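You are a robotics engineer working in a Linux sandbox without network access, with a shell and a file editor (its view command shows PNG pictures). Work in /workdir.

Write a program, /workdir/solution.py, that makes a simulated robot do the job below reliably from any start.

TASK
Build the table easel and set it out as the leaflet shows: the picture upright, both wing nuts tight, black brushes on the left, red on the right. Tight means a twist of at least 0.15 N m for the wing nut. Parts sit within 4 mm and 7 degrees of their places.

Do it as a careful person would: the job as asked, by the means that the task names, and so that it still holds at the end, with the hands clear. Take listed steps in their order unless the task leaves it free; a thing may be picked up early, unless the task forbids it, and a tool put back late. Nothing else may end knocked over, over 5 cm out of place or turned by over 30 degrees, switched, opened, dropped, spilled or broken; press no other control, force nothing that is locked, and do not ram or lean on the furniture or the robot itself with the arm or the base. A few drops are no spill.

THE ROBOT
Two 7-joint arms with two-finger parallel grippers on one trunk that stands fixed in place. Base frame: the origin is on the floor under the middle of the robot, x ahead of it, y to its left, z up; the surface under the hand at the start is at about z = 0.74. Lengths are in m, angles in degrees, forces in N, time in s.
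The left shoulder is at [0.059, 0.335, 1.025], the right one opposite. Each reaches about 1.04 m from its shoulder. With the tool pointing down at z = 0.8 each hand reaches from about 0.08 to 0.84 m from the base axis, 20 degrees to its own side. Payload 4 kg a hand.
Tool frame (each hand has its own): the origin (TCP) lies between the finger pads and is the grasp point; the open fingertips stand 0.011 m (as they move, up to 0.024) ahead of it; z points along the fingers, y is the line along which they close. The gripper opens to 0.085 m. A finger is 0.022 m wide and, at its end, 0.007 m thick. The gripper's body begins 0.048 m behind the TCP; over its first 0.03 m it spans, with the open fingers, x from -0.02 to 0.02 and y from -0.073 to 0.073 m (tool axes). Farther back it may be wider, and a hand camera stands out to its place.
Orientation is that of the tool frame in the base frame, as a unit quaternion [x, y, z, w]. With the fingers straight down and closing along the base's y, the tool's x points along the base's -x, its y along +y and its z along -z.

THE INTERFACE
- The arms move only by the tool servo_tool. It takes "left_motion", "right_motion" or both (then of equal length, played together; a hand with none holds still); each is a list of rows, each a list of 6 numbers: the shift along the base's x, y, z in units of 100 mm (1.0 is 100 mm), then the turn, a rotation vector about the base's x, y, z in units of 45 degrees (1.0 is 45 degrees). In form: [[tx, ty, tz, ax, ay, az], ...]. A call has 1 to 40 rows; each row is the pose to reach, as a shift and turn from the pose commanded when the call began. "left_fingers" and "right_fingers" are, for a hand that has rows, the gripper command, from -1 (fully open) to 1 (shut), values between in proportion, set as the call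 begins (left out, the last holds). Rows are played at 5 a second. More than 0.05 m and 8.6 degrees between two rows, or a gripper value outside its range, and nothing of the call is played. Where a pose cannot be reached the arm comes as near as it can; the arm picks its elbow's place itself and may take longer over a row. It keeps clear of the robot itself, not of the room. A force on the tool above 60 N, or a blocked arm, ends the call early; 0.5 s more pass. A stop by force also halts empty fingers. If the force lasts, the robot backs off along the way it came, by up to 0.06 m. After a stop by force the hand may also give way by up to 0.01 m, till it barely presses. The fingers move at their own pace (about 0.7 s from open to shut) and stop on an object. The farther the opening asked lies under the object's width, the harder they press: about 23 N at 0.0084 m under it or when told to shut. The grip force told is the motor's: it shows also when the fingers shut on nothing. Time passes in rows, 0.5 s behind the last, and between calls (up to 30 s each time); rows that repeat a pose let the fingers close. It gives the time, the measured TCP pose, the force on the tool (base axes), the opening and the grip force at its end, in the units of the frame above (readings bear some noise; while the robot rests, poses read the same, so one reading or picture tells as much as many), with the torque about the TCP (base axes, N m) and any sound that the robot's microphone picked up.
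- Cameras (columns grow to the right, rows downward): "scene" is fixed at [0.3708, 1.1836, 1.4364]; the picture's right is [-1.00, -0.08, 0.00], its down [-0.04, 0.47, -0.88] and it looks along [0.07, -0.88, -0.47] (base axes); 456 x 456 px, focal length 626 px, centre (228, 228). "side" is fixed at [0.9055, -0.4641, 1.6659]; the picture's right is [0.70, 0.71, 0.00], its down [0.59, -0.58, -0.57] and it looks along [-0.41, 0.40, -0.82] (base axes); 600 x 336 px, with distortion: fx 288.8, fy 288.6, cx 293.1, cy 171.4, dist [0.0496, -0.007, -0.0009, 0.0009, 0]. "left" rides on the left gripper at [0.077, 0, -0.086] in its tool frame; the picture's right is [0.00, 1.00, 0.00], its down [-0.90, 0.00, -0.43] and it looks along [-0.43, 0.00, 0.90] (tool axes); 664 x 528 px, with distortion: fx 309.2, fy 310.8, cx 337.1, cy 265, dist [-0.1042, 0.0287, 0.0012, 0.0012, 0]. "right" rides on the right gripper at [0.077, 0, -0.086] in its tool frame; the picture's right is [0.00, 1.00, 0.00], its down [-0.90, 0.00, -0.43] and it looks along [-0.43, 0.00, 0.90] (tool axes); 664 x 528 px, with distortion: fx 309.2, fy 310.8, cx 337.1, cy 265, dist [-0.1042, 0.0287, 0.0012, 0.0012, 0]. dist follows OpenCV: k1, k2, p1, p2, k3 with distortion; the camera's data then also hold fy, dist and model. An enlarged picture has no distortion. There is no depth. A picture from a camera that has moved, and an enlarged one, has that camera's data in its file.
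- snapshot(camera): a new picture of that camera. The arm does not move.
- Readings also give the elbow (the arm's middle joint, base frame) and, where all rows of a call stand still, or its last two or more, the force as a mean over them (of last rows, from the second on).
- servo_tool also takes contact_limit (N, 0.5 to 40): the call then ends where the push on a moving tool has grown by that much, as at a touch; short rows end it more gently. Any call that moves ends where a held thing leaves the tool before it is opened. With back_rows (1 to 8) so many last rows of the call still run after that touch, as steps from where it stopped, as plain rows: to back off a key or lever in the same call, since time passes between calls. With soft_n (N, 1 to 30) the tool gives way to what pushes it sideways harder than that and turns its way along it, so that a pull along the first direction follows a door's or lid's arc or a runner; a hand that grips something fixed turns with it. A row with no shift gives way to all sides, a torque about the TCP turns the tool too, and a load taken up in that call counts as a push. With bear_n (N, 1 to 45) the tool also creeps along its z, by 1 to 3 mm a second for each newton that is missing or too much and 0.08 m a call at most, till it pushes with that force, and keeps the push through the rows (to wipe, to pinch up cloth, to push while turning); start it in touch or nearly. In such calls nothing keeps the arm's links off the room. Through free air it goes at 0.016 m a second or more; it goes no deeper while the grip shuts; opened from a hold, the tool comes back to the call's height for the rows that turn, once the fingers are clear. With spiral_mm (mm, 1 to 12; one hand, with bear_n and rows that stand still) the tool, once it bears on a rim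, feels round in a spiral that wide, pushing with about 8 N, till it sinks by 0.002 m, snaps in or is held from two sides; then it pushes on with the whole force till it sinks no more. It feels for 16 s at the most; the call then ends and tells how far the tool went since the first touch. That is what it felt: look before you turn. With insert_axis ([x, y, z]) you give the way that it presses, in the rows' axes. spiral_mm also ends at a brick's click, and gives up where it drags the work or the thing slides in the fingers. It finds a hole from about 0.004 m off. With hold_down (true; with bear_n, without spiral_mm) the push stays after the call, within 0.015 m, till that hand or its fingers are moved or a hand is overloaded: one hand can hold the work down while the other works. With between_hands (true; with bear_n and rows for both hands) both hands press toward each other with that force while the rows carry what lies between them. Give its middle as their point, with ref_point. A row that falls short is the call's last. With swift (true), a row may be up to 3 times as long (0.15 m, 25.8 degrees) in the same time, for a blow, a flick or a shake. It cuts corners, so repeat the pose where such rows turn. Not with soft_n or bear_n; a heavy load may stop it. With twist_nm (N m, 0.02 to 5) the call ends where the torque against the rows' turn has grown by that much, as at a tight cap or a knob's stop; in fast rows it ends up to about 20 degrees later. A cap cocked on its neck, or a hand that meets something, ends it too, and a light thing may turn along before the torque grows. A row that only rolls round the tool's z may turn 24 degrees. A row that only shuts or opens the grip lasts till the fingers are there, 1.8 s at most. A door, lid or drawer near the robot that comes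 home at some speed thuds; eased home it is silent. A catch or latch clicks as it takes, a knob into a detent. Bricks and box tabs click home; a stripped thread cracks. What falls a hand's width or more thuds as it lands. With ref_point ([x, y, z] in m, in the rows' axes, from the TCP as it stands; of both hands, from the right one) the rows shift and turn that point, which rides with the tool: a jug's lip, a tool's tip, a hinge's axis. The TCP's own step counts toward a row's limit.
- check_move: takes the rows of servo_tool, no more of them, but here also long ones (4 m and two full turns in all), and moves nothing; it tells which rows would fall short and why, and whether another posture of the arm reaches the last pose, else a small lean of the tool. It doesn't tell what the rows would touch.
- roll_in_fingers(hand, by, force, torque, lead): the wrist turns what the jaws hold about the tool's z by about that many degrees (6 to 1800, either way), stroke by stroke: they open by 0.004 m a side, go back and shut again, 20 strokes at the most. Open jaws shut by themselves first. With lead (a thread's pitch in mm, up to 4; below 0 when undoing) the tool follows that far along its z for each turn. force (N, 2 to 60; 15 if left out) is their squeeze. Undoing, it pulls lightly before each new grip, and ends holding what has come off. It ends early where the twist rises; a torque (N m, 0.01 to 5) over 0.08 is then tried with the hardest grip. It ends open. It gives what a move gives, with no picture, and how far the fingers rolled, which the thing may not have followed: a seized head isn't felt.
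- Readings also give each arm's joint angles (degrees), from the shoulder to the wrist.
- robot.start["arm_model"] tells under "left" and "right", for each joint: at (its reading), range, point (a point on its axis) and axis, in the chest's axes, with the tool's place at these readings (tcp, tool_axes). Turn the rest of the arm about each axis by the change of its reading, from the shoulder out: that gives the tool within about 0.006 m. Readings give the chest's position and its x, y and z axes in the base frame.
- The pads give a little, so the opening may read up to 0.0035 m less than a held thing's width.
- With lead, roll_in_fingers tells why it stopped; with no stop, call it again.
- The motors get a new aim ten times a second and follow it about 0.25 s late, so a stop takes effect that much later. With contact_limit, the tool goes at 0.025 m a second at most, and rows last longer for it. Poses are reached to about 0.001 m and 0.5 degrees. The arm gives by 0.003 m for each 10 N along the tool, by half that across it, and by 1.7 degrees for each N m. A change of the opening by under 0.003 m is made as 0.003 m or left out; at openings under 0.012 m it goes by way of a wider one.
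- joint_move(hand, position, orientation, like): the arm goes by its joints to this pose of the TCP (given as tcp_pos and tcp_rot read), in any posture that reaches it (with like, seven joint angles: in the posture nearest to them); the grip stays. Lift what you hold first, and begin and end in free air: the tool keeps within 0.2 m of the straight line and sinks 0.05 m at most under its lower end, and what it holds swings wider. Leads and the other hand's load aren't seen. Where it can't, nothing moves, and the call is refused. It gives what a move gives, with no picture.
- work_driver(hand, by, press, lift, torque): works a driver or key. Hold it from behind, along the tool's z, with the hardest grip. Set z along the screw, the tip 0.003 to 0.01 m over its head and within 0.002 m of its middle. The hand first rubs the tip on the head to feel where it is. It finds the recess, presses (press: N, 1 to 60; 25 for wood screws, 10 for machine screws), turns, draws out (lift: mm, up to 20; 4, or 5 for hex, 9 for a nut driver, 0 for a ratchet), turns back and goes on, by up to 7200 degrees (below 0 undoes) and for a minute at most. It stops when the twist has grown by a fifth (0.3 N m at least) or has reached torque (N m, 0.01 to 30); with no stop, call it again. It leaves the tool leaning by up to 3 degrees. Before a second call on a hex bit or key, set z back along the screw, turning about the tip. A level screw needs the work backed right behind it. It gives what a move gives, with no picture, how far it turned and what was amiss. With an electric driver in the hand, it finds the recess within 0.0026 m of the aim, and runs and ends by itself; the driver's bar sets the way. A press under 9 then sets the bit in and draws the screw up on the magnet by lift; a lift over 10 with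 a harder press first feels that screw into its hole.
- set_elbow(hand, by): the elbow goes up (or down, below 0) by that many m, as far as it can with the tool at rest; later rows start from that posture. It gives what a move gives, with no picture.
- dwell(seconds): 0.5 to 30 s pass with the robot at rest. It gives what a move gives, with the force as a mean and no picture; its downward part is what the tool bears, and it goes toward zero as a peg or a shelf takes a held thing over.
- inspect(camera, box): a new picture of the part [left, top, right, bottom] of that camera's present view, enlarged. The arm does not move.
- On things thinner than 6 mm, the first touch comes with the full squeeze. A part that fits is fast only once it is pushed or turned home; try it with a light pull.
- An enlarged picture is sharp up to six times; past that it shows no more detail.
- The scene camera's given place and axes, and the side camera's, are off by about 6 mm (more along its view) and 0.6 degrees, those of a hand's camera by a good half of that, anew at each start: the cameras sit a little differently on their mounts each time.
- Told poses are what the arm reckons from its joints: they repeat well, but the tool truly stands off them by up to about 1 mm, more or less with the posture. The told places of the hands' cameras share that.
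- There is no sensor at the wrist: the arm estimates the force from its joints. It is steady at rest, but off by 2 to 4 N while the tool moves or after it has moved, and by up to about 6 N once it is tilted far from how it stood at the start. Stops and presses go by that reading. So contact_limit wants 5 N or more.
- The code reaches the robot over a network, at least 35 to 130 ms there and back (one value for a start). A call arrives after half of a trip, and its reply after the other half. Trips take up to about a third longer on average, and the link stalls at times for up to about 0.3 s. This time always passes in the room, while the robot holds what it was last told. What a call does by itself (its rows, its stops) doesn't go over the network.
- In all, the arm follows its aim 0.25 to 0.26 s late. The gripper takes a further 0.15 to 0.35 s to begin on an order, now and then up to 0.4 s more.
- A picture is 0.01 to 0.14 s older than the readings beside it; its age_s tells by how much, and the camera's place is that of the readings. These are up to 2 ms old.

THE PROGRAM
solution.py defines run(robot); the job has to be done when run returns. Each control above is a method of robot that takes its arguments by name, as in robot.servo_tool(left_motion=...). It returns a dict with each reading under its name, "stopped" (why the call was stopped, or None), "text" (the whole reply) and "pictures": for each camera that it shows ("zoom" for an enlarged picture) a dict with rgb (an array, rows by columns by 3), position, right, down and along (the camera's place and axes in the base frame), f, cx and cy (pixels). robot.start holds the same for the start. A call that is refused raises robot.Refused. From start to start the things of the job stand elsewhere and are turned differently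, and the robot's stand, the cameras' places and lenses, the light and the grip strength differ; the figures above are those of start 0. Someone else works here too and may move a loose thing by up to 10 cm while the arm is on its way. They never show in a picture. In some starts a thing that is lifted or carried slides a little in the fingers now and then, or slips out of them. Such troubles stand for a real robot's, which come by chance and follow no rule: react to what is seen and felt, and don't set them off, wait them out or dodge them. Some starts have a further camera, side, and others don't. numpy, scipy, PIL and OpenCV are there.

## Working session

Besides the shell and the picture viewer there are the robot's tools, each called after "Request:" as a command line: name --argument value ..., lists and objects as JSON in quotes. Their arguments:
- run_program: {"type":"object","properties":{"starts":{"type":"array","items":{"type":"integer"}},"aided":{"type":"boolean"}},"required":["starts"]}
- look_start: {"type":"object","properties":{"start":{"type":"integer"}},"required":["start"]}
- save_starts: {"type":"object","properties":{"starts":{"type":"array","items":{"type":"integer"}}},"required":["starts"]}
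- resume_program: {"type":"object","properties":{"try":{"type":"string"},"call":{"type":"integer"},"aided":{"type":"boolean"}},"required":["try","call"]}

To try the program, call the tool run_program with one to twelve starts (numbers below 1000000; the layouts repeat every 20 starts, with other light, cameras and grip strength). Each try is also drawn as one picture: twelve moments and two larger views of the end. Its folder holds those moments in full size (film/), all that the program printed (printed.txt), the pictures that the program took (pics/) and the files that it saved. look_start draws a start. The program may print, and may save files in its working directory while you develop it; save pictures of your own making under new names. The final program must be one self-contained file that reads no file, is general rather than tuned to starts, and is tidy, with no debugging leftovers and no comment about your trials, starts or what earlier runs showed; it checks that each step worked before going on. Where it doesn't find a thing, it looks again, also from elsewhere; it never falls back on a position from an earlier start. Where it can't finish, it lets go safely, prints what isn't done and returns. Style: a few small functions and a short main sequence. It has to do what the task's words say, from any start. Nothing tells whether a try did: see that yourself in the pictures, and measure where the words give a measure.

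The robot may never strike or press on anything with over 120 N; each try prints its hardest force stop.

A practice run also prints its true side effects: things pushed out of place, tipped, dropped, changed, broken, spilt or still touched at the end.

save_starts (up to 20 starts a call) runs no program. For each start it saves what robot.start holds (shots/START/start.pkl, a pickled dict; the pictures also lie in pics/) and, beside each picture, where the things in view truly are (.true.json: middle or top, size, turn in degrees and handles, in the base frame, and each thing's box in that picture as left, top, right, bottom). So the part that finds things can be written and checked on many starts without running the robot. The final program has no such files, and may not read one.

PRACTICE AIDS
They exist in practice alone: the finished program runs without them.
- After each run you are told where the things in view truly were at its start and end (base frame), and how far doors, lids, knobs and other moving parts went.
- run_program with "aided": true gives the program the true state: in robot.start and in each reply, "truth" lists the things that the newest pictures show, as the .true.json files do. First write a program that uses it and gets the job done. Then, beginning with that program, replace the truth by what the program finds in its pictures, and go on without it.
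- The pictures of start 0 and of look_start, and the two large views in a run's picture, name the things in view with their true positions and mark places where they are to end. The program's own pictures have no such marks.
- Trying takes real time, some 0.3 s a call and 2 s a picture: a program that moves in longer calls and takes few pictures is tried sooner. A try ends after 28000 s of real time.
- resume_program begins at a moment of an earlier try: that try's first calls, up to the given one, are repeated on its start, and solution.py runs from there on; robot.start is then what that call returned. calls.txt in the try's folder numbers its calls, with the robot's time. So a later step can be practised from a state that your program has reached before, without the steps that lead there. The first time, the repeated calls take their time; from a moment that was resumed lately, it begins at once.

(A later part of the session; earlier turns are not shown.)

```bash
cd /workdir; cat dev/h_seeing.py dev/f_survey.py
```

```text
# ----------------------------------------------------------------------------------------------
# Keeping track of the parts by eye
# ----------------------------------------------------------------------------------------------
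def shape_of(parts, frame, radius=np.inf):
    """The parts as one shape about the frame, with their edges near it."""
    shape = Shape()
    for part in parts:
        shape.include(part.shape, inv(frame) @ part.pose)
    return shape.within(radius)


def see_group(bench, views, parts, frame, spread, changes=None, radius=np.inf):
    """Corrects the poses of parts that are one body, from their edges near the frame. Gives the views' support."""
    shape, screens = shape_of(parts, frame, radius), bench.screens(*parts)
    if changes is None:
        pose, support = refine(views, shape, frame, spread, screens=screens)
    else:
        pose, support = relocate(views, shape, frame, spread, changes, screens)
    trace('  group', parts[0].kind, len(parts), radius, inv(frame) @ pose, support)
    for part in parts if support > 0.3 else ():
        part.pose = pose @ inv(frame) @ part.pose
    return support


def see_lying(bench, part, view):
    """Corrects the pose of a part that lies about where it was last seen. Gives the view's support."""
    turning = min(15, 600 / FOOTPRINTS[part.kind][1])
    return see_group(bench, [view], [part], shift(*part.middle), (2, 2, 1, 0.4, 0.4, turning / 2),
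                     grid((7, 1), (7, 1), None, None, None, (turning, turning / 3)))


def see_held(hand):
    """Looks at the load and corrects how it sits in the fingers. Tells whether it has slid."""
    if hand.blind:
        return False
    corners = corners_of(hand.load.boxes)
    view = hand.look(np.r_[corners, corners - 0.02 * Z, around(hand.felt, 0.015)])
    pads, screens = hand.felt @ at(z=12), hand.bench.screens()
    shape, spread = Shape().include(hand.load.shape, at(z=-12) @ hand.taken), (1.2, 0.3, 1.2, 0.3, 1, 0.3)
    down = -pads[2, :3] * (1, 0, 1)
    slides = np.array([at(*down * way) @ ry(angle) for way in range(-8, 36) for angle in range(-12, 13, 2)])
    pose, support = relocate([view], shape, pads, spread, slides, screens)
    if support < 0.65:
        pose, support = relocate([view], shape, pose, spread, grid((14, 2), None, (14, 2), None, (45, 2.5)), screens)
    trace('held', hand.load.kind, inv(pads) @ pose, support)
    hand.hold = inv(hand.felt) @ pose @ at(z=-12) @ hand.taken
    hand.load.pose = hand.felt @ hand.hold
    distance, angle = apart(pads, pose)
    if distance > 4 * MM or angle > 4:
        trace('SLID')
        hand.taken = hand.hold
    return hand.taken is hand.hold


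def see_easel(bench, *views):
    """Corrects the pose of the base and of the uprights, which lean in their sockets. Gives the views' support."""
    base = bench.base
    level = shift(*base.pose[:2, 3], (base.pose[2, 3] + TABLE) / 2) @ rz(yaw_of(base.pose)) @ inv(base.pose)
    for part in bench.built:
        part.pose = level @ part.pose
    support = see_group(bench, views, bench.built, base.pose, (2, 2, 1, 0.4, 0.4, 0.7))
    for reach, enough in ((6, 0.7), (24, 0.45)):
        if support < enough:
            support = see_group(bench, views, bench.built, base.pose, (2, 2, 1, 0.4, 0.4, 0.7),
                                grid((reach, reach / 8), (reach, reach / 8), None, None, None, (reach / 3, reach / 12)))
    rack = [part for part in bench.built[1:] if support > 0.3 and (part.kind == 'upright' or is_on_uprights(part.seat))]
    if any(part.kind == 'head rail' for part in rack):
        see_group(bench, views, rack, base.pose @ FOOT, (0.4, 0.4, 0.3, 0.4, 0.6, 0.6),
                  grid(None, None, None, (1.2, 0.3), (1.8, 0.3), (2, 1)))
        return support
    rests = [inv(seat_of(bench, part.seat)) @ part.pose for part in rack[2:]]
    for part in rack[:2]:
        socket = base.pose @ part.seat
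        lean = turn(np.degrees(np.cross(Z, carry(inv(socket) @ part.pose, 0.2 * Z) / 0.2)))
        guess = socket @ lean @ rz(yaw_of(inv(socket) @ part.pose))
        pose, seen = relocate(views, part.shape, guess, (0.4, 0.4, 0.3, 0.6, 0.6, 0.5),
                              grid(None, None, None, (1.8, 0.3), (1.8, 0.3)), bench.screens(part))
        part.pose = pose if seen > 0.58 else guess
        trace('  upright', inv(socket) @ pose, seen)
    for part, rest in zip(rack[2:], rests):
        part.pose = seat_of(bench, part.seat) @ rest
    return support


def upright_at(bench, seat):
    return min(bench.all('upright'), key=lambda part: abs(part.seat[1, 3] - seat[1, 3]))


def see_stud(bench, view, seat):
    """Corrects the pose of the upright under the seat from the tip of its screw, which has play in the head rail."""
    upright = upright_at(bench, seat)
    shape, tip = stud_shape(24), upright.pose @ STUD
    guess = search([view], shape, tip, grid((3, 0.25), (3, 0.25)), 0.3)[0]
    pose, support = refine([view], shape, guess, (1, 1, 0.1, 0, 0, 0), (0.6, 0.4, 0.3))
    trace('  stud', inv(tip) @ pose, support)
    if support > 0.5:
        upright.pose = pose @ inv(STUD)


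def is_on_uprights(seat):
    local = carry(inv(FOOT), place_of(seat))
    return abs(local[0]) < 0.02 and local[2] > 0.03


def seat_of(bench, seat):
    """Where a seat of the base's frame is now. Those on the uprights lean with the nearest one, or with both."""
    uprights = [part for part in bench.all('upright') if part.seat is not None and part.seat[1, 3] * seat[1, 3] > -1e-4]
    if not is_on_uprights(seat):
        return bench.base.pose @ seat
    tops = [carry(part.pose, 0.2 * Z) for part in sorted(uprights, key=lambda part: part.seat[1, 3])]
    up = unit(sum(part.pose[:3, 2] for part in uprights))
    ahead = unit(np.cross(tops[1] - tops[0] if len(tops) == 2 else bench.base.pose[:3, 1], up))
    rack = shift(*np.mean([place_of(part.pose) for part in uprights], axis=0))
    rack[:3, :3] = np.c_[ahead, np.cross(up, ahead), up]
    return rack @ shift(y=-np.mean([part.seat[1, 3] for part in uprights])) @ inv(FOOT) @ seat


def view_of(bench, part, unlike=None):
    """A close view of where the part is thought to be."""
    hand, corners = nearest_hand(bench, part.middle), corners_of(part.boxes)
    leans = (45, 30, 55, 10) if part.kind == 'picture' and part.seat is not None else LOOK_LEANS
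    return hand.go_and_look(part.middle, 0.27 + np.ptp(corners, axis=0).max() / 2, leans=leans, unlike=unlike,
                            points=np.r_[corners, around(shift(*part.middle), 0.07)])


def is_near(pose, other):
    distance, angle = apart(pose, other)
    return distance < 2.6 * MM and angle < 4


def plainly_sits(bench, part, view):
    """Tells whether one view leaves no doubt that the part is in its seat."""
    see_easel(bench, view)
    pose, support = refine([view], part.shape, part.pose, np.full(6, 1.5), screens=bench.screens(part))
    trace('seated', part.kind, inv(part.pose) @ pose, support)
    return support > 0.78 and is_near(pose, part.pose)


def is_at_seat(bench, part):
    """Looks from two sides whether the part is at its seat. One that stands askew and can be lifted counts as loose again."""
    views = [view_of(bench, part)]
    views.append(view_of(bench, part, views[0]))
    see_easel(bench, *views)
    changes = {'nut': grid(None, None, (6, 2), None, None, (90, 7.5)), 'picture': grid((4, 2), (12, 2))}
    pose, support = relocate(views, part.shape, part.pose, np.full(6, 1.5),
                             changes.get(part.kind, grid((10, 2), (10, 2), (6, 3))), bench.screens(part))
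    trace('seated2', part.kind, inv(part.pose) @ pose, support)
    if support > SURE and part.kind in ('picture', 'palette', 'pot') and not is_near(pose, part.pose):
        part.pose, part.lay, part.seat = pose, pose, None
    elif support > SURE and part.kind == 'nut':
        part.pose = pose
    return support > SURE


def look_across(hand):
    """Has a free hand look at the uprights, which the other's load may hide from its own camera."""
    with contextlib.suppress(Trouble):
        hand.fingers(FULL_OPENING)
        see_easel(hand.bench, hand.go_and_look(carry(hand.bench.base.pose @ FOOT, 0.17 * Z), 0.33, leans=(45, 55, 30, 65)))
    hand.park()


def find_easel(hand):
    """Looks at the whole easel, and searches for it if it has been moved."""
    bench, base = hand.bench, hand.bench.base
    view = hand.go_and_look(carry(base.pose, (0, 0, 0.05)), 0.42)
    if see_easel(bench, view) < 0.5:
        guess = search([view], base.shape, base.pose, grid((110, 4), (110, 4), None, None, None, (30, 3)), 4)[0]
        change = locate([view], base.shape, guess, 6, 3)[0] @ inv(base.pose)
        for part in bench.built:
            part.pose = change @ part.pose
        if see_easel(bench, view) < 0.4:
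            raise Trouble('the easel is not to be seen')


# ----------------------------------------------------------------------------------------------
# Finding things
# ----------------------------------------------------------------------------------------------
SURE = 0.64         # the least support with which a part counts as seen
PLAIN = 0.75        # and with which there is no need to look further
CELL = 0.002
CELLS = np.stack(np.meshgrid(np.arange(0.1, 1.05, CELL), np.arange(-0.8, 0.8, CELL), [0.0], indexing='ij'), -1)[:, :, 0]


def top_view(view, height):
    """The view's colours at the cells of a level plane, the table's grey as 1, and which cells it shows."""
    points = CELLS + height * Z
    pixels = view.project(points)
    colours = view.sample(view.rgb, pixels).astype(np.float32) + 4
    shown = view.inside(pixels) & ~hidden_cells(view, height, view.screens)
    return colours / view.grey, shown


def hidden_cells(view, height, boxes):
    """The cells of a level plane that the boxes hide from the view."""
    eye, mask = place_of(view.pose), np.zeros(CELLS.shape[:2], np.uint8)
    for corners in corners_of(boxes).reshape(-1, 8, 3):
        if height < corners[:, 2].max() and corners[:, 2].min() < eye[2]:
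            cast = eye + (corners - eye) * (eye[2] - height) / np.clip(eye[2] - corners[:, 2:], 0.005, eye[2] - height)
            cv2.fillConvexPoly(mask, cv2.convexHull(np.round((cast - CELLS[0, 0])[:, 1::-1] / CELL).astype(np.int32)), 1)
    return mask > 0


def is_wood(colours):
    return colours[..., 0] > 1.28 * colours[..., 2]


def is_felt(colours):
    return (colours[..., 1] > 1.05 * colours[..., 0]) & (colours[..., 1] > 0.95 * colours[..., 2]) & (colours[..., 0] < 0.6)


def vote(views, height, test):
    """For each cell, the share of the views that show it which find the test true."""
    tops = [top_view(view, height) for view in views]
    return sum(shown & test(colours) for colours, shown in tops) / np.maximum(1, sum(shown for _, shown in tops))


def rectangles(votes, size, band, yaws, count):
    """Where rectangles lie that have the votes in a band inside their outline and none outside, the best first."""
    offsets = np.stack(np.meshgrid(*[np.arange(-110, 111) * CELL] * 2, [0.0], indexing='ij'), -1)[:, :, 0]
    scores = []
    for yaw in yaws:
        over = (np.abs(carry(rz(-yaw), offsets))[..., :2] - np.array(size) / 2).max(axis=2)
        inner, border = (over < 0) & (over > -band), (over >= 0) & (over < 0.014)
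        kernel = inner / inner.sum() - border / border.sum()
        scores.append(cv2.filter2D(np.float32(votes), -1, kernel, borderType=cv2.BORDER_CONSTANT))
    best, turns, found = np.max(scores, axis=0), np.argmax(scores, axis=0), []
    while len(found) < count and best.max() > 0.02:
        cell = np.unravel_index(best.argmax(), best.shape)
        found.append(shift(*CELLS[cell] + TABLE * Z) @ rz(yaws[turns[cell]]))
        trace('  rectangle', found[-1], best.max())
        best[np.linalg.norm(CELLS - CELLS[cell], axis=2) < max(0.025, 0.4 * max(size))] = 0
    return found


def locate(views, shape, guess, reach, turning, screens=NO_BOXES):
    """A shape that lies flat within reach mm and turning degrees of the guess: its pose and the views' support."""
    step = max(1.0, reach / 8)
    changes = grid((reach, step), (reach, step), None, None, None, (turning, step * 0.6))
    pose, _ = search(views, shape, guess, changes, step, screens)
    return refine(views, shape, pose, (step * 2, step * 2, 0.3, 0.05, 0.05, step), (step + 1, 2, 1, 0.7), screens)


def find_base(bench, views):
    """The base is the wooden rectangle that has its edges."""
    guesses = rectangles(vote(views, 0.76, is_wood), (0.2, 0.3), 0.1, range(-40, 41, 2), 3)
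    changes = grid((21, 3), (21, 3), None, None, None, (4, 2))
    fits = [search([view], SHAPES['base'], guess, changes, 3) for guess in guesses for view in views]
    if not fits:
        raise Trouble('the base was not found')
    trace('bases', np.array([fit[1] for fit in fits]))
    bench.parts.append(Part('base', max(fits, key=lambda fit: fit[1])[0]))


def calibrate(hand):
    """Finds how the hand's camera sits on its mount, from its fingers and from views of the base all round."""
    base, views, places = hand.bench.base, [], []
    first, way = hand.yaw, np.sign(hand.joints[6])
    for yaw, distance, leans in ((140, 0.32, (10, 25, -5)), (80, 0.26, (30, 15, 0)), (20, 0.3, (15, 30, 0))):
        views.append(hand.go_and_look(carry(base.pose, (0, 0, 0.03)), distance, first + way * (yaw + np.array([0, 25])), leans))
        pose, _ = search(views[-1:], base.shape, base.pose, grid((22, 2), (22, 2), (8, 8), None, None, (3, 1.5)), 2)
        places.append(place_of(refine(views[-1:], base.shape, pose, (4, 4, 8, 0.3, 0.3, 2), (4, 3, 2, 1))[0]))
    terms = np.concatenate([np.c_[np.eye(3)[:, :2], -view.pose[:3, :3]] for view in views])
    solution = np.linalg.lstsq(terms, np.concatenate(places - base.pose[2, 3] * Z), rcond=None)[0]
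    hand.mount[:3] += solution[2:] / MM
    guess = shift(*solution[:2], base.pose[2, 3]) @ rz(yaw_of(pose))
    base.pose, support = refine(views, base.shape, guess, (3, 3, 0.3, 0.02, 0.02, 2), (3, 2, 1.5, 1, 0.7),
                                fingers=pad_shape(hand.opening))
    trace('calibrate', hand.side, hand.mount, base.pose, support)
    if support < 0.5:
        raise Trouble('the base does not look as it should')
    return views


def find_tray(bench, hand, kind, middle, views):
    """The tray on that hand's side of the base, and the parts packed in it."""
    beside = (CELLS[..., 1] - bench.base.pose[1, 3]) * SIDES[hand.side] > 0.2
    full = Shape().include(SHAPES[kind], np.eye(4))
    for name, place in PACKED[kind]:
        full.include(SHAPES[name], place)
    for guess in rectangles(vote(views, 0.748, is_felt) * beside, (0.26, 0.22), 0.02, range(-40, 41, 2), 2):
        view = hand.go_and_look(place_of(guess), 0.42)
        guesses = candidates([view], full, guess @ at(-middle), grid((78, 3), (15, 3), None, None, None, (4, 2)), 2.5, count=5)
        pose, support = max((locate([view], full, pose, 6, 2) for pose, _ in guesses), key=lambda fit: fit[1])
        trace(kind, pose, support)
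        if support > 0.5:
            bench.parts += [Part(kind, pose)] + [Part(name, pose @ place) for name, place in PACKED[kind]]
            return view
    raise Trouble(f'the {kind} was not found')


def points_of(scans):
    """The points that the scans show on and above the table."""
    points = np.concatenate([stereo(top, views[0], *others) for views in scans for others in (views[1:], views[:0:-1])
                             for top in range(-2 * BAND, 2 * BAND, BAND)])
    return points[((points[:, :3] > (0.14, -0.8, TABLE - 0.012)) & (points[:, :3] < (1.05, 0.8, 1.05))).all(axis=1)]


def chroma_match(kind, colours):
    """From 0 to 1, how well each colour suits the kind of part."""
    if kind not in CHROMAS:
        return np.ones(len(colours))
    return np.exp(-0.5 * ((-np.diff(np.log(colours)) - CHROMAS[kind]) ** 2).sum(axis=1) / 0.13 ** 2)


def leads(bench, kind, points, near, count):
    """Places where points of the part's colour make a patch of about its size, with nothing tall on it."""
    def tally(weights):
        cells = [np.append(values, values[-1] + CELL) - CELL / 2 for values in (CELLS[:, 0, 0], CELLS[0, :, 1])]
        return np.histogram2d(points[:, 0], points[:, 1], cells, weights=weights)[0]
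    low = points[:, 2] < TABLE + 0.075
    weights = low * np.clip(bench.distances(points) / 0.012 - 0.25, 0, 1) ** 2 * (0.06 + chroma_match(kind, points[:, 3:]))
    votes = np.minimum(cv2.GaussianBlur(tally(weights), (0, 0), 1.5), 1)
    votes /= 1 + 3 * cv2.blur(tally(~low * 1.0), (35, 35)) + (np.linalg.norm((CELLS - near)[..., :2], axis=2) / 0.5) ** 2
    width, length = FOOTPRINTS[kind]
    return rectangles(votes, np.array([width + 8, length + 8]) * MM, 0.02, range(0, 180, 6 if length > 100 else 45), count)


def bedded(bench, frame, length):
    """The frame raised and sloped so that a thing of that length along its y lies on whatever is there."""
    steps = np.linspace(-0.5, 0.5, 30) * length * MM
    heights = bench.floor(carry(frame, np.outer(steps, Y))) - frame[2, 3]
    slopes = (heights[15:, None] - heights[:15]) / (steps[15:, None] - steps[:15])
    middles = heights[:15] - slopes * steps[:15]
    return frame @ shift(z=middles.max()) @ rx(np.degrees(np.arctan(slopes.flat[middles.argmax()])))


def recognise(bench, kind, lead, views):
    """The pose in which the part, lying in any way about the lead, suits the views best, and their support."""
    shape, screens, length = SHAPES[kind], bench.screens(), FOOTPRINTS[kind][1]
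    if length > 100:
        frames = [bedded(bench, lead, length) @ rz(yaw) for yaw in (0, 180)]
        changes, blur = grid((14, 2), (34, 2), None, None, None, (8, 2)), 2.0
        rocks = grid((6, 2), None, (8, 2), None, (24, 4))
    else:
        floors = np.unique(np.round(bench.floor(around(lead, 0.012)), 3))
        frames = [moved(lead, (floor - TABLE) * Z) @ rz(yaw) for floor in floors for yaw in range(0, 360, 15)]
        changes, blur = grid((13.5, 1.5), (13.5, 1.5)), 1.3
        rocks = grid((3, 1.5), (3, 1.5), (4, 2), (20, 10), (20, 10))
    guesses = [(*search(views[:1], shape, frame @ rest, inv(rest) @ changes @ rest, blur, screens), index)
               for index, rest in enumerate(RESTS[kind]) for frame in frames]
    guesses = [guess for index in range(len(RESTS[kind]))
               for guess in sorted(guesses, key=lambda guess: -guess[1] * (guess[2] == index))[:3]]
    spread = np.repeat((3, min(10, 400 / length)), 3)
    fits = [(*refine(views, shape, pose, spread, (4, 3, 2, 1.5, 1, 0.7), screens), index) for pose, _, index in guesses]
    fits = sorted(fits, key=lambda fit: 0.01 * fit[2] - fit[1])[:3]
    fits += [(*refine(views, shape, guess, spread, (2, 1, 0.7), screens), index) for pose, _, index in fits
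             for guess, _ in candidates(views, shape, pose, inv(RESTS[kind][index]) @ rocks @ RESTS[kind][index], 1.2, screens)]
    fits = sorted(fits, key=lambda fit: 0.01 * fit[2] - fit[1])[:4]
    return max(((pose, credit(bench, kind, pose, views) - 0.02 * bool(index)) for pose, _, index in fits), key=lambda fit: fit[1])


def credit(bench, kind, pose, views):
    """The support for a part at the pose, each view by itself, less where it has the wrong colour or has misled before."""
    shape, screens, supports, colours = SHAPES[kind], bench.screens(), [], []
    for view in views:
        pixels = view.project(carry(pose, view.contour(shape, pose, screens)[0]))
        if len(pixels) > 24:
            inner = view.sample(view.rgb, 0.85 * pixels + 0.15 * pixels.mean(axis=0))
            colours.append(chroma_match(kind, (inner + 4.0) / view.grey).mean())
            supports.append(refine([view], shape, pose, np.repeat((1, 100 / FOOTPRINTS[kind][1]), 3), (1.5, 1, 0.7), screens)[1])
    trace('recognise', kind, pose, np.array(supports), np.array(colours), clearance(pose @ shape.boxes, np.concatenate([screens, bench.table])) * 1000)
    if not supports or clearance(pose @ shape.boxes, np.concatenate([screens, bench.table])) < -4 * MM:
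        return 0.0
    misled = sum(other == kind and np.linalg.norm(place - place_of(pose)) < 0.02 for other, place in bench.finds)
    return np.mean(supports) - CHANCE.get(kind, 0) - 0.1 * (max(colours) < HUES.get(kind, 0.08)) - 0.03 * min(misled, 3)


def nearest_hand(bench, place):
    hand = bench.hands['left' if place[1] > 0 else 'right']
    hand.other.park()
    hand.fingers(FULL_OPENING)
    return hand


def examine(bench, kind, lead):
    """Looks closely at a lead from two sides. Gives the pose that suits the part best there, and its support."""
    hand, radius = nearest_hand(bench, place_of(lead)), FOOTPRINTS[kind][1] * MM / 2 + 0.02
    views = [hand.go_and_look(place_of(lead), 0.27 + radius / 2, points=around(lead, radius))]
    views.append(hand.go_and_look(place_of(lead), 0.27 + radius / 2, points=around(lead, radius), unlike=views[0]))
    return recognise(bench, kind, lead, views)


def find(bench, kind, near, points=None, scans=13):
    """Finds a part that the bench does not know of: among the points, else in new scans ever farther from near."""
    places = [np.array([x, y, TABLE]) for x in (0.35, 0.55, 0.75) for y in (-0.5, -0.2, 0.1, 0.4)]
    places = [near] + sorted(places, key=lambda place: np.linalg.norm(place - near))
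    tried, best = [], (None, SURE)
    for place in [None] * (points is not None) + places[:scans]:
        with contextlib.suppress(Trouble):
            if place is not None:
                hand = nearest_hand(bench, place)
                hand.go_and_look(place, 0.4)
                points = points_of([hand.scan()])
            for lead in leads(bench, kind, points, near, 4):
                if best[1] < PLAIN and sum(apart(lead, other)[0] < 0.015 for other in tried) < 2:
                    tried.append(lead)
                    best = max(best, examine(bench, kind, lead), key=lambda fit: fit[1])
        if best[0] is not None:
            bench.finds.append((kind, place_of(best[0])))
            return best[0]
    raise Missing(f'the {kind} was not found')


def survey(bench, aside):
    """Finds all the parts, and whatever else stands about, with the hands that far out to the sides."""
    scans, bench.parts = [], []
    for side, hand in bench.hands.items():
        hand.other.park()
        hand.mount[:] = 0
        for ahead, tilt in ((0.35, 0), (0.57, 12)):
            hand.travel_to_easiest([shift(ahead, aside * SIDES[side], 1.15) @ pointing(yaw, tilt) for yaw in (0, -15, 15)])
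            scans.append(hand.scan())
    bench.note(points_of(scans))
    views = [views[0] for views in scans]
    find_base(bench, views)
    for side, kind, middle in (('left', 'wood tray', -35), ('right', 'small tray', -23)):
        bench.hands[side].other.park()
        views += calibrate(bench.hands[side])
        views.append(find_tray(bench, bench.hands[side], kind, middle, views))
        check_packed(bench, kind, views[-1])
    bench.note(points_of(scans))
    for kind in sorted(2 * LOOSE, reverse=True):
        with contextlib.suppress(Missing):
            bench.add(Part(kind, find(bench, kind, place_of(bench.all('small tray')[0].pose), bench.strays, scans=0)))


def find_kit(bench):
    """Surveys the table, and again from other places if that fails."""
    for aside in (0.24, 0.14, 0.34):
        try:
            return survey(bench, aside)
        except Trouble as trouble:
            trace('SURVEY', trouble)
            failure = trouble
    raise failure


def check_packed(bench, kind, view):
    """Keeps those of a tray's parts that the view shows in their places."""
    for part in bench.parts[-len(PACKED[kind]):]:
        support = refine([view], part.shape, part.pose, (2, 2, 0.4, 0.4, 0.4, 1.5), screens=bench.screens(part))[1]
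        trace('packed', part.kind, support)
        if part.kind == 'brush':
            handle = carry(part.pose, np.outer(np.arange(50, 105, 5) * MM, Z))
            colour = np.median(view.sample(view.rgb, view.project(handle)), axis=0)
            part.colour = 'red' if colour[0] > 1.4 * colour[1] + 10 else 'black'
            trace(part.colour, colour)
        if support < 0.3:
            bench.parts.remove(part)
```

```bash
cd /workdir; cat dev/g_grips.py
```

```text
# ----------------------------------------------------------------------------------------------
# Choosing grips
# ----------------------------------------------------------------------------------------------
READY = 0.06        # how far the fingers stand back from a part before they take it


class Grip:
    """The tool's pose in a part's frame. The pads lie about the frame's origin and reach under mm below it."""

    def __init__(self, frame, tilt, width, under, cost=0.0, play=14, grounded=False, blind=False):
        sine, cosine = np.sin(np.radians(max(abs(tilt), 0.01))), np.cos(np.radians(tilt))
        behind = under * sine / cosine
        ahead = min(under * cosine / sine, 22 / cosine - behind)
        way = 1 if tilt >= 0 else -1
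        corner = frame @ at(way * (behind - ahead) / 2, 0, -under)
        self.pose = corner @ pointing(0, tilt) @ at(-11 * way, 0, -finger_tip(width * MM))
        self.width, self.open, self.cost = width * MM, (width + play) * MM, cost
        self.grounded = grounded        # whether the fingertips go down to the floor
        self.blind = blind              # whether the part will turn as the fingers shut


class Goal:
    """Where a part is to be put. It hovers before the mouth, goes in along the way by depth, and is let go drop short."""

    def __init__(self, pose, way=-Z, depth=0.0, drop=0.0, hover=0.02, cost=0.0, turned=None, twist=0):
        self.pose, self.way, self.depth, self.drop, self.hover = pose, way, depth, drop, hover
        self.cost, self.turned, self.twist = cost, turned, twist

    def short(self, distance):
        return moved(self.pose, -distance * self.way)


class Handling:
    """How a kind of part is handled, in mm and in its own frame.

    grips serve while it stands upright, pinches (point, axis and width) however it lies. It is lifted by lift
    and taken home by step. turns are the poses, from its seat, in which it may be put in, and it is aimed that far
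    to the front where the seat has its play there. The hand steps aside by peek for a second view of the seat."""

    def __init__(self, grips, pinches, lift, step, turns=(np.eye(4),), drop=0, hover=12, front=0.0, peek=45, twist=0):
        self.grips, self.pinches, self.turns, self.front, self.twist = grips, pinches, turns, front, twist
        self.lift, self.drop, self.hover, self.peek = lift * MM, drop * MM, hover * MM, peek * MM
        self.way, self.depth = unit(step), np.linalg.norm(step) * MM

    def goal(self, seat, turned):
        pose = seat @ at(-self.front) @ turned
        return Goal(pose, pose[:3, :3] @ self.way, self.depth, self.drop, self.hover, turned=turned, twist=self.twist)


def slat_grips(width, height, unders, end, middle=True, play=10):
    """Across a slat, at its middle or, leaning outward, at either end."""
    grips = [Grip(at(z=height) @ rz(yaw), tilt, width, under, abs(tilt) / 60 - under / 30, play)
             for yaw in (-90, 90) for tilt in (0, -20, 20, -35, 35) for under in unders if middle]
    return grips + [Grip(at(0, side * end, height) @ rz(-90 * side * np.sign(tilt)), tilt, width, under,
                         0.5 + abs(tilt) / 100 - under / 30 + (tilt < 0), play)
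                    for side in (-1, 1) for tilt in (38, 48, 58, -55, -62) for under in unders]


def slat_pinches(width, thickness):
    return [((0, y, thickness / 2), axis, size) for y in (0, -35, 35) for axis, size in ((X, width), (Z, thickness))]


ROUND = range(-180, 180, 30)
SPINS = [rz(angle) for angle in ROUND]
HANDLING = {
    'base': Handling([Grip(SOCKETS @ at(z=-10) @ rz(yaw), tilt, 42, 8, abs(tilt) / 60, 12)
                      for yaw in (-90, 90) for tilt in (0, -20, 20)], [], 0, (0, 0, -1)),
    'upright': Handling([Grip(at(z=height) @ rz(yaw), tilt, 18, 14, abs(tilt - 50) / 40 + height / 200 + abs(yaw) / 200, 20)
                         for height in (125, 145, 170) for tilt in (25, 34, 42, 50, 58) for yaw in (0, -90, 90)],
                        [((0, 0, z), axis, 18) for z in (100, 125, 150, 175) for axis in (X, Y)], 60, (0, 0, -30),
                        [rz(0), rz(180)]),
    'peg': Handling([Grip(at(-18) @ rx(roll), tilt, 14, 8, abs(tilt - 40) / 60 + abs(roll) / 40, 10)
                     for tilt in (15, 24, 33, 42) for roll in (0, -20, 20)],
                    [((x, 0, 0), Y, 14) for x in (-16, -8)], 25, (26, 0, 0), [rx(angle) for angle in range(-60, 61, 15)],
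                    peek=24),
    'ledge': Handling(slat_grips(48, 9, (7.5,), 82, middle=False, play=6), slat_pinches(48, 16), 40, (0, 0, -148),
                      hover=34, front=0.7),
    'picture': Handling([Grip(at(z=95) @ rz(yaw) @ at(ahead), tilt, 12, 10, abs(tilt) / 60 + abs(ahead) / 60, 12)
                         for yaw in (-90, 90) for tilt, ahead in ((0, 10), (0, 22), (0, -22), (-15, 0), (-15, 22),
                                                                  (15, 0), (15, -22), (-28, 0), (28, 0))],
                        [((0, y, z), X, 12) for y, z in ((0, 93), (0, 12), (-62, 60), (62, 60))],
                        45, (0, 0, -12), [at(-6) @ ry(-lean) @ at(6) for lean in (1, 5, 9)], front=1.3),
    'clamp bar': Handling(slat_grips(48, 7, (5.5, 11), 70), slat_pinches(48, 14), 35, (0, 0, -27), hover=41, front=1),
    'head rail': Handling(slat_grips(24, 5, (3.5, 9), 62), slat_pinches(24, 10), 30, (0, 0, -21), front=0.5),
    'washer': Handling([Grip(at(z=1) @ rz(yaw), tilt, 18, 3.5, abs(tilt + 25) / 40, 10)
                        for yaw in ROUND for tilt in (0, -20, 20, -35)],
                       [((0, 0, 1), spin[:3, 0], 18) for spin in SPINS[:6]], 25, (0, 0, -11), SPINS, drop=5, peek=24),
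    'nut': Handling([Grip(at(z=7) @ rz(yaw), tilt, 14, 4.5, abs(tilt + 15) / 30, 10)
                     for yaw in (-90, 90) for tilt in (0, -10, -20, -28, -38, -48)],
                    [((0, 0, 15), Y, 32), ((0, 0, 9), Z, 18)], 25, (0, 0, -9), [rz(angle) for angle in range(0, 360, 20)],
                    drop=5, peek=24, twist=90),
    'palette': Handling([Grip(at(z=9) @ rz(yaw), tilt, 46, 6, abs(tilt) / 60, 10)
                         for yaw in (-90, 90) for tilt in (0, -15, 15, -30, 30)],
                        slat_pinches(46, 16), 30, (0, 0, -6), [rz(0), rz(180)]),
    'pot': Handling([Grip(at(z=30) @ rz(yaw), tilt, 44, 14, abs(tilt) / 80)
                     for yaw in ROUND for tilt in (0, -13, 13, -28, 28, -45, 45)],
                    [((0, 0, 26), axis, 44) for axis in (X, Y)], 50, (0, 0, -10), SPINS),
    'brush': Handling([Grip(at(z=95) @ rz(yaw), tilt, 10.4, 12, abs(tilt - 50) / 40)
                       for yaw in ROUND for tilt in (34, 42, 50, 58)],
                      [((0, 0, z), X, 10.4) for z in (55, 75, 95, 120)], 65, (0, 0, -35), SPINS),
}


def pinches_of(part):
    """Where the part may be pinched as it lies: middle, axis, width in mm and cost. A nut may be grabbed any way."""
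    pinches = [(carry(part.pose, np.array(point) * MM), part.pose[:3, :3] @ axis, width, 0)
               for point, axis, width in HANDLING[part.kind].pinches]
    pinches = [pinch for pinch in pinches if abs(pinch[1][2]) < 0.5 or part.kind == 'picture']
    if part.kind != 'nut':
        return pinches
    pinches = [(middle - abs(axis[2]) * width * MM / 2 * Z, unit(axis * (1, 1, 0)), width, 0)
               for middle, axis, width, _ in pinches]
    points = carry(part.pose, part.shape.edges[:, 0])
    for frame in map(rz, range(0, 180, 20)):
        spans = carry(inv(frame), points)
        middle = (spans.min(axis=0) + spans.max(axis=0)) / 2
        pinches += [(carry(frame, middle + aside * MM * X), frame[:3, 1], np.ptp(spans[:, 1]) / MM, 4 + abs(aside) / 7)
                    for aside in (0, -7, 7)]
    return pinches


def pinch_grips(bench, part):
    """Grips from above for the part's pinches, as deep as the floor allows."""
    grips = []
    for middle, axis, width, cost in pinches_of(part):
        frame = shift(*middle)
        frame[:3, 1:3] = np.c_[axis, unit(Z - axis[2] * axis)]
        frame[:3, 0] = np.cross(frame[:3, 1], frame[:3, 2])
        height = (middle[2] - bench.floor(middle[None], part)[0]) / MM - 0.5 - abs(axis[2]) * (width / 2 + 12.5)
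        tilts = (0, 20) if cost else (0, 15, 30) if part.kind == 'nut' else (0, 15, 30, 45, 58)
        grips += [Grip(inv(part.pose) @ frame @ rz(yaw), tilt, width, under, cost + 2.5 + (tilt / max(tilts)) ** 2 - under / 15,
                       6 if cost else 10, grounded=under == height, blind=cost > 0)
                  for yaw in (0, 180) for tilt in {*tilts, *np.negative(tilts)}
                  for under in min(12, height) - np.array([0, 2, 4.5]) if under == height or under > 2.5]
    return grips


def crowding(poses, opening, obstacles):
    """A cost for how near to things the gripper comes on its way through the poses."""
    gripper, poses = gripper_boxes(round(opening, 3)), np.array(path_through(poses, 0.025))[:, None]
    tips = clearance((poses @ gripper[TIPS]).reshape(-1, 4, 4), obstacles, 0.004)
    body = clearance((poses @ np.delete(gripper, TIPS, axis=0)).reshape(-1, 4, 4), obstacles, 0.015) if tips > 0.3 * MM else 0
    return np.inf if body < 2 * MM else (0.004 - tips) * 100 + (0.015 - body) * 80


def taking(part, grip):
    """The tool's poses before a part, on it, and with the part lifted."""
    taken = part.pose @ grip.pose
    return [taken @ shift(z=-READY), taken, moved(taken, HANDLING[part.kind].lift * Z)]


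def placing(goal, grip):
    """The tool's poses with a part before its goal, in it, and after it has been let go."""
    placed = [goal.short(goal.drop) @ rz(-angle) @ grip.pose for angle in range(0, goal.twist + 1, 30)]
    return [goal.short(goal.depth + goal.hover) @ grip.pose, *placed, placed[-1] @ shift(z=-0.04)]


def ways_to_take(bench, part, *but):
    """The grips that there is room for, each with its cost."""
    things, found = bench.things(part, *but), []
    for grip in HANDLING[part.kind].grips * bool(part.pose[2, 2] > 0.9) + pinch_grips(bench, part):
        poses = taking(part, grip)
        if clearance(grip.pose @ gripper_boxes(round(grip.width, 3))[10:], part.shape.boxes) > 2 * MM:
            cost = grip.cost + crowding(poses[1:], grip.width, things)
            cost += np.isfinite(cost) and crowding(poses[:2], grip.open, things)
            found.append((cost + 2.5 * sum(apart(grip.pose, other)[1] < 17 for other in part.failed), grip))
    return [(cost, grip) for cost, grip in found if np.isfinite(cost)]


def seat_goals(part, seat):
    """A function that gives the part's goals in its seat for a grip."""
    how = HANDLING[part.kind]
    goals = [how.goal(seat, turned) for turned in how.turns]
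    for goal in goals:
        goal.cost = apart(goal.pose, part.pose)[1] / 150

    def goals_for(grip):
        by_barrel = abs(grip.pose[0, 1]) > 0.95 and grip.pose[2, 2] < -0.6 and grip.width < 16 * MM
        return goals if not grip.blind and (by_barrel or part.kind != 'nut') else []
    return goals_for


def ways_to_hold(hand, busy, tries):
    """How the hand can take an upright by its screw, clear of the other's poses: cost, upright and grip, the best first."""
    others, options = np.concatenate([pose @ gripper_boxes(0.025) for pose in busy]), []
    for upright in hand.bench.all('upright'):
        things = hand.bench.things(upright)
        for yaw, tilt in itertools.product(ROUND, (-55, -40, -25, -8, 8, 25, 40, 55)):
            grip = at(z=205) @ rz(yaw) @ pointing(0, tilt) @ at(-8 * np.sign(tilt), 0, -finger_tip(0.006))
            poses = [upright.pose @ at(z=55) @ grip, upright.pose @ grip]
            gap = hand.chain.may_reach(poses) and min(clearance(pose @ gripper_boxes(0.024), others, 0.05) for pose in poses)
            if gap > 0.02:
                options.append((crowding(poses, 0.024, things) + (0.05 - gap) * 40 + abs(tilt) / 30, upright, grip, poses))
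    options = [(cost + hand.chain.effort(poses, hand.joints), upright, grip)
               for cost, upright, grip, poses in sorted(options, key=lambda option: option[0])[:tries]]
    return sorted([option for option in options if np.isfinite(option[0])], key=lambda option: option[0])


def plan_seat(bench, part, seat, holder=None):
    """Like plan, for putting the part in the seat. A peg has to leave the other hand room to hold the easel."""
    def holding(hand, grip, goal):
        ways = ways_to_hold(hand.other, placing(goal, grip), 12)
        return ways[0][0] / 2 + 1 / len(ways) if ways else np.inf
    return plan(bench, part, seat_goals(part, seat), holder, holding if part.kind == 'peg' else None)


def free_spots(bench, part):
    """Level places on the base, the trays or the table between them, with room for the part at some turn, and their costs."""
    lying = np.concatenate([corners_of(other.boxes[:1]) for other in bench.parts if other.kind in (*PACKED, 'base')])
    low, high = lying.min(axis=0) + 0.04, lying.max(axis=0) + (0.1, -0.04, 0)
    width, length = np.array(FOOTPRINTS[part.kind]) * MM / 2 + 0.008
    width += 0.012 * (length > 0.04)
    patch = np.array([(x, y, 0) for x in np.linspace(-width, width, 5)
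                      for y in np.linspace(-length, length, 5 + int(length / 0.004))])
    frames = [shift(x, y, TABLE) @ rz(yaw) for x in np.arange(low[0], high[0], 0.015) for y in np.arange(low[1], high[1], 0.015)
              for yaw in ((0,) if length < 0.04 else (0, 90))]
    floors = bench.floor(np.concatenate([carry(frame, patch) for frame in frames]), part).reshape(len(frames), -1)
    spots = [moved(frame, (floor[0] - TABLE) * Z) for frame, floor in zip(frames, floors)
             if np.ptp(floor) < 2 * MM and floor[0] < TABLE + 0.02]
    room, things = shift(z=0.054) @ np.diag([width, length, 0.05, 1]), bench.things(part)
    places = np.array([place_of(spot) for spot in spots]).reshape(-1, 3)
    costs = 3 * np.linalg.norm(places - (0.46, (part.middle[1] + bench.base.pose[1, 3]) / 2, TABLE), axis=1)
    costs += 15 * np.maximum(0, 0.11 - distance_to(things, places + 0.13 * Z))
    costs += 60 * np.maximum(0, width + 0.028 * (length < 0.04) - bench.distances(places + 0.008 * Z))
    found = []
    for index in np.argsort(costs):
        if len(found) < 14 and all(apart(spots[index], other)[0] > 0.075 for other, _ in found):
            found += [(spots[index], costs[index] - costs.min())] * bool(clearance((spots[index] @ room)[None], things) > 0)
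    return found


def rest_goals(bench, part):
    """A function that gives the goals for setting the part down with a grip, best in a way better than it lies now."""
    spots, rests = free_spots(bench, part), RESTS[part.kind]
    likeness = [rest[2, :3] @ part.pose[2, :3] for rest in rests]
    same, now = np.argmax(np.minimum(likeness, 0.7)), np.argmax(likeness)
    yaws = range(0, 360, 30 if FOOTPRINTS[part.kind][1] < 64 else 180)

    def goals(grip, ranks=None):
        found = []
        for rank, rest in enumerate(rests[:ranks]):
            down = (rest @ grip.pose)[:3, 2]
            tilt = np.degrees(np.arccos(np.clip(-down[2], -1, 1)))
            axis, leans = unit(np.cross(down, -Z) + 1e-9), LEANS[part.kind] if rank == 0 else min(LEANS[part.kind])
            lean = np.clip(tilt - 40, 0, 1 / np.linalg.norm(axis[:2] / leans))
            pose = turn(axis * lean) @ rest
            lowest = [corners_of(boxes)[:, 2].min() for boxes in (
                pose @ part.shape.boxes, pose @ grip.pose @ gripper_boxes(round(grip.open, 3))[TIPS])]
            rise = max(lean / 25 * MM - lowest[0], 0.002 - lowest[1]) if lean else max(0, 0.0005 - lowest[1])
            if tilt - lean < 68 and rise + lowest[0] < 0.013 and (rank == now or not grip.blind):
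                cost = rank + 4 * (rank >= same) + (tilt - lean) / 60 + (rise + lowest[0]) * 100
                found += [Goal(spot @ rz(yaw) @ shift(z=rise) @ pose, cost=cost + more, turned=spot @ rz(yaw) @ rest)
                          for spot, more in spots for yaw in yaws]
        return found
    return goals


def plan_rest(bench, part, seat, holder):
    """Like plan, for setting the part down so that it can go to the seat, if any, at once or after one more move."""
    goals_for, known = rest_goals(bench, part), {}

    def outlook(hand, grip, goal):
        if goal.turned.tobytes() not in known and len(known) < 20:
            now, part.pose = part.pose, goal.turned
            cost = plan_seat(bench, part, seat)[0]
            if not np.isfinite(cost) and goal.turned[2, :3] @ RESTS[part.kind][0][2, :3] < 0.9:
                cost = 3 + plan(bench, part, lambda grip: goals_for(grip, 1))[0]
            known[goal.turned.tobytes()], part.pose = np.clip(cost / 2 - 3, 0, 7), now
        return known.get(goal.turned.tobytes(), 7)
    return plan(bench, part, goals_for, holder, None if seat is None else outlook)


def plan_release(bench, hand):
    """Like plan, for setting the load down just as it is held."""
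    part = hand.load
    foot = shift(*part.middle[:2], corners_of(np.concatenate([part.boxes, hand.boxes()]))[:, 2].min() - 2 * MM)
    goals = [Goal(spot @ rz(yaw) @ inv(foot) @ part.pose) for spot, _ in free_spots(bench, part) for yaw in range(0, 360, 90)]
    return plan(bench, part, lambda grip: goals, hand)


def pushing(part, frame, changes):
    """Ways to push a part along the frame's x through the changes: cost, opening and the tool's poses from before it on."""
    spread = round(np.clip(np.ptp(carry(inv(frame), corners_of(part.boxes))[:, 1]) / 2 - 0.01, 0, 0.07), 3)
    bent = apart(changes[0], changes[-1])[1] > 1
    openings = {spread, 0} if spread > 0.04 or not bent else ()
    for opening, yaw, tilt in itertools.product(openings, (0, 180), (0, 25, -25, 45, -45)):
        gripper, touch = gripper_boxes(opening), frame @ pointing(yaw, tilt)
        touch = moved(touch, (frame[2, 3] + 2 * MM - corners_of(touch @ gripper[TIPS])[:, 2].min()) * Z)
        while clearance(touch @ gripper, part.boxes) <= 0:
            touch = moved(touch, -2 * MM * frame[:3, 0])
        start = moved(touch, -7 * MM * frame[:3, 0])
        yield (spread - opening) * 40, opening, [start @ shift(z=-READY), start, *(change @ touch for change in changes)]


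def dragging(part, changes):
    """Like pushing, with the shut fingertips bearing down on the part. The opening is given as None."""
    for yaw, tilt in itertools.product(range(0, 360, 45), (0, 20, -20, 40, -40)) if apart(changes[0], changes[-1])[1] < 1 else ():
        touch = shift(*part.middle) @ pointing(yaw, tilt) @ at(-11 * np.sign(tilt), 0, -finger_tip(0))
        while clearance(touch @ gripper_boxes(0), part.boxes) <= 0:
            touch = moved(touch, MM * Z)
        start = moved(touch, 4 * MM * Z)
        yield 1 + abs(tilt) / 40, None, [start @ shift(z=-READY), start, *(change @ touch for change in changes)]


def awkwardness(bench, part, pose):
    """A cost for how hard the part would be to take at that pose."""
    there = Part(part.kind, pose)
    ways = [(cost, hand, taking(there, grip)) for cost, grip in ways_to_take(bench, there, part) for hand in bench.hands.values()]
    ways = sorted([way for way in ways if way[1].chain.may_reach(way[2])], key=lambda way: way[0])[:10]
    costs = sorted([cost + hand.chain.effort(poses, hand.joints) for cost, hand, poses in ways] + [10] * 4)
    return np.mean(costs[:4]) + 10 * apart(pose, bench.base.pose)[0]


def plan_push(bench, part, anyhow):
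    """How to slide a part to where it is easier to take: cost, hand, opening, the tool's poses and the part's new pose."""
    things, now, best = bench.things(part), awkwardness(bench, part, part.pose) + 3 * anyhow, (np.inf, None, None, None, None)
    floor, lengthwise = bench.floor(part.middle[None], part)[0], part.pose[:3, :3] @ RESTS[part.kind][0][1, :3]
    foot = shift(*part.middle[:2], floor) @ rz(np.degrees(np.arctan2(lengthwise[1], lengthwise[0])))
    for yaw in range(0, 360, 90 if FOOTPRINTS[part.kind][1] > 100 else 45):
        frame = foot @ rz(yaw)
        for steps, bend in itertools.product((3, 7, 12, 16), (0, -3, 3) if FOOTPRINTS[part.kind][1] > 100 else (0,)):
            changes = [frame @ np.linalg.matrix_power(at(10) @ rz(bend), step) @ inv(frame) for step in range(steps + 1)]
            after = changes[-1] @ part.pose
            free = all(clearance(shift(z=3 * MM) @ change @ part.boxes, things) > 0 for change in changes[1:])
            free = free and bench.floor(carry(changes[-1], [part.middle]), part)[0] > floor - 0.008
            then = awkwardness(bench, part, after) + steps / 20 if free else np.inf
            ways = [*pushing(part, frame, changes), *dragging(part, changes)] if then < min(now, best[0]) else []
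            for cost, opening, poses in sorted(ways, key=lambda way: way[0]):
                cost += then + (crowding(poses, opening or 0, things) if then + cost < best[0] else np.inf)
                for hand in bench.hands.values() if cost < best[0] else ():
                    way = cost + hand.chain.effort(poses, hand.joints), hand, opening, poses, after
                    best = min(best, way, key=lambda option: option[0])
    trace('plan', 'push', best[0], *((best[1].side, best[2], best[3][1], best[4]) if best[1] else ()))
    return best


def plan(bench, part, goals_for, holder=None, outlook=None):
    """The best hand, grip and goal for moving the part, after their cost. The holder, if any, keeps its grip."""
    things, options = bench.things(part), []
    for hand in bench.hands.values():
        hand.chain.avoid, hand.chain.tops = hand.other.chain.column, bench.tops(part)
    for cost, grip in [(0, holder.grip)] if holder else ways_to_take(bench, part):
        for hand in [holder] if holder else bench.hands.values():
            across = max(0, (bench.base.pose[1, 3] - part.pose[1, 3]) * SIDES[hand.side]) * 6
            if holder or hand.chain.may_reach(taking(part, grip)):
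                options += [(cost + goal.cost + across, hand, grip, goal) for goal in goals_for(grip)]
    to_take = functools.cache(lambda hand, grip: hand.chain.effort(taking(part, grip), hand.joints))
    best, tries = (np.inf, None, None, None), 0
    for cost, hand, grip, goal in sorted(options, key=lambda option: option[0]):
        if cost >= best[0] - 0.2 or tries > (25 if best[0] - cost < 2 else 100):
            break
        last = placing(goal, grip)
        if hand.chain.may_reach(last) and (holder or cost + to_take(hand, grip) < best[0]):
            cost += crowding(last, grip.width + 8 * MM, things)
            if cost < best[0] - 0.2:
                effort = hand.chain.effort(([] if holder else taking(part, grip)) + last, hand.joints)
                if not holder and effort > to_take(hand, grip) + 3:
                    effort = min(effort, to_take(hand, grip) + hand.chain.effort(last, hand.joints) + 1.5)
                cost += effort
                cost += outlook(hand, grip, goal) if outlook and cost < best[0] else 0
                best, tries = min(best, (cost, hand, grip, goal), key=lambda option: option[0]), tries + 1
    trace('plan' if 'outlook' not in (sys._getframe(1).f_code.co_name, sys._getframe(2).f_code.co_name) else '    later', part.kind, best[0], tries, *((best[1].side, best[2].pose, best[3].turned) if best[1] else ()))
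    return best
```

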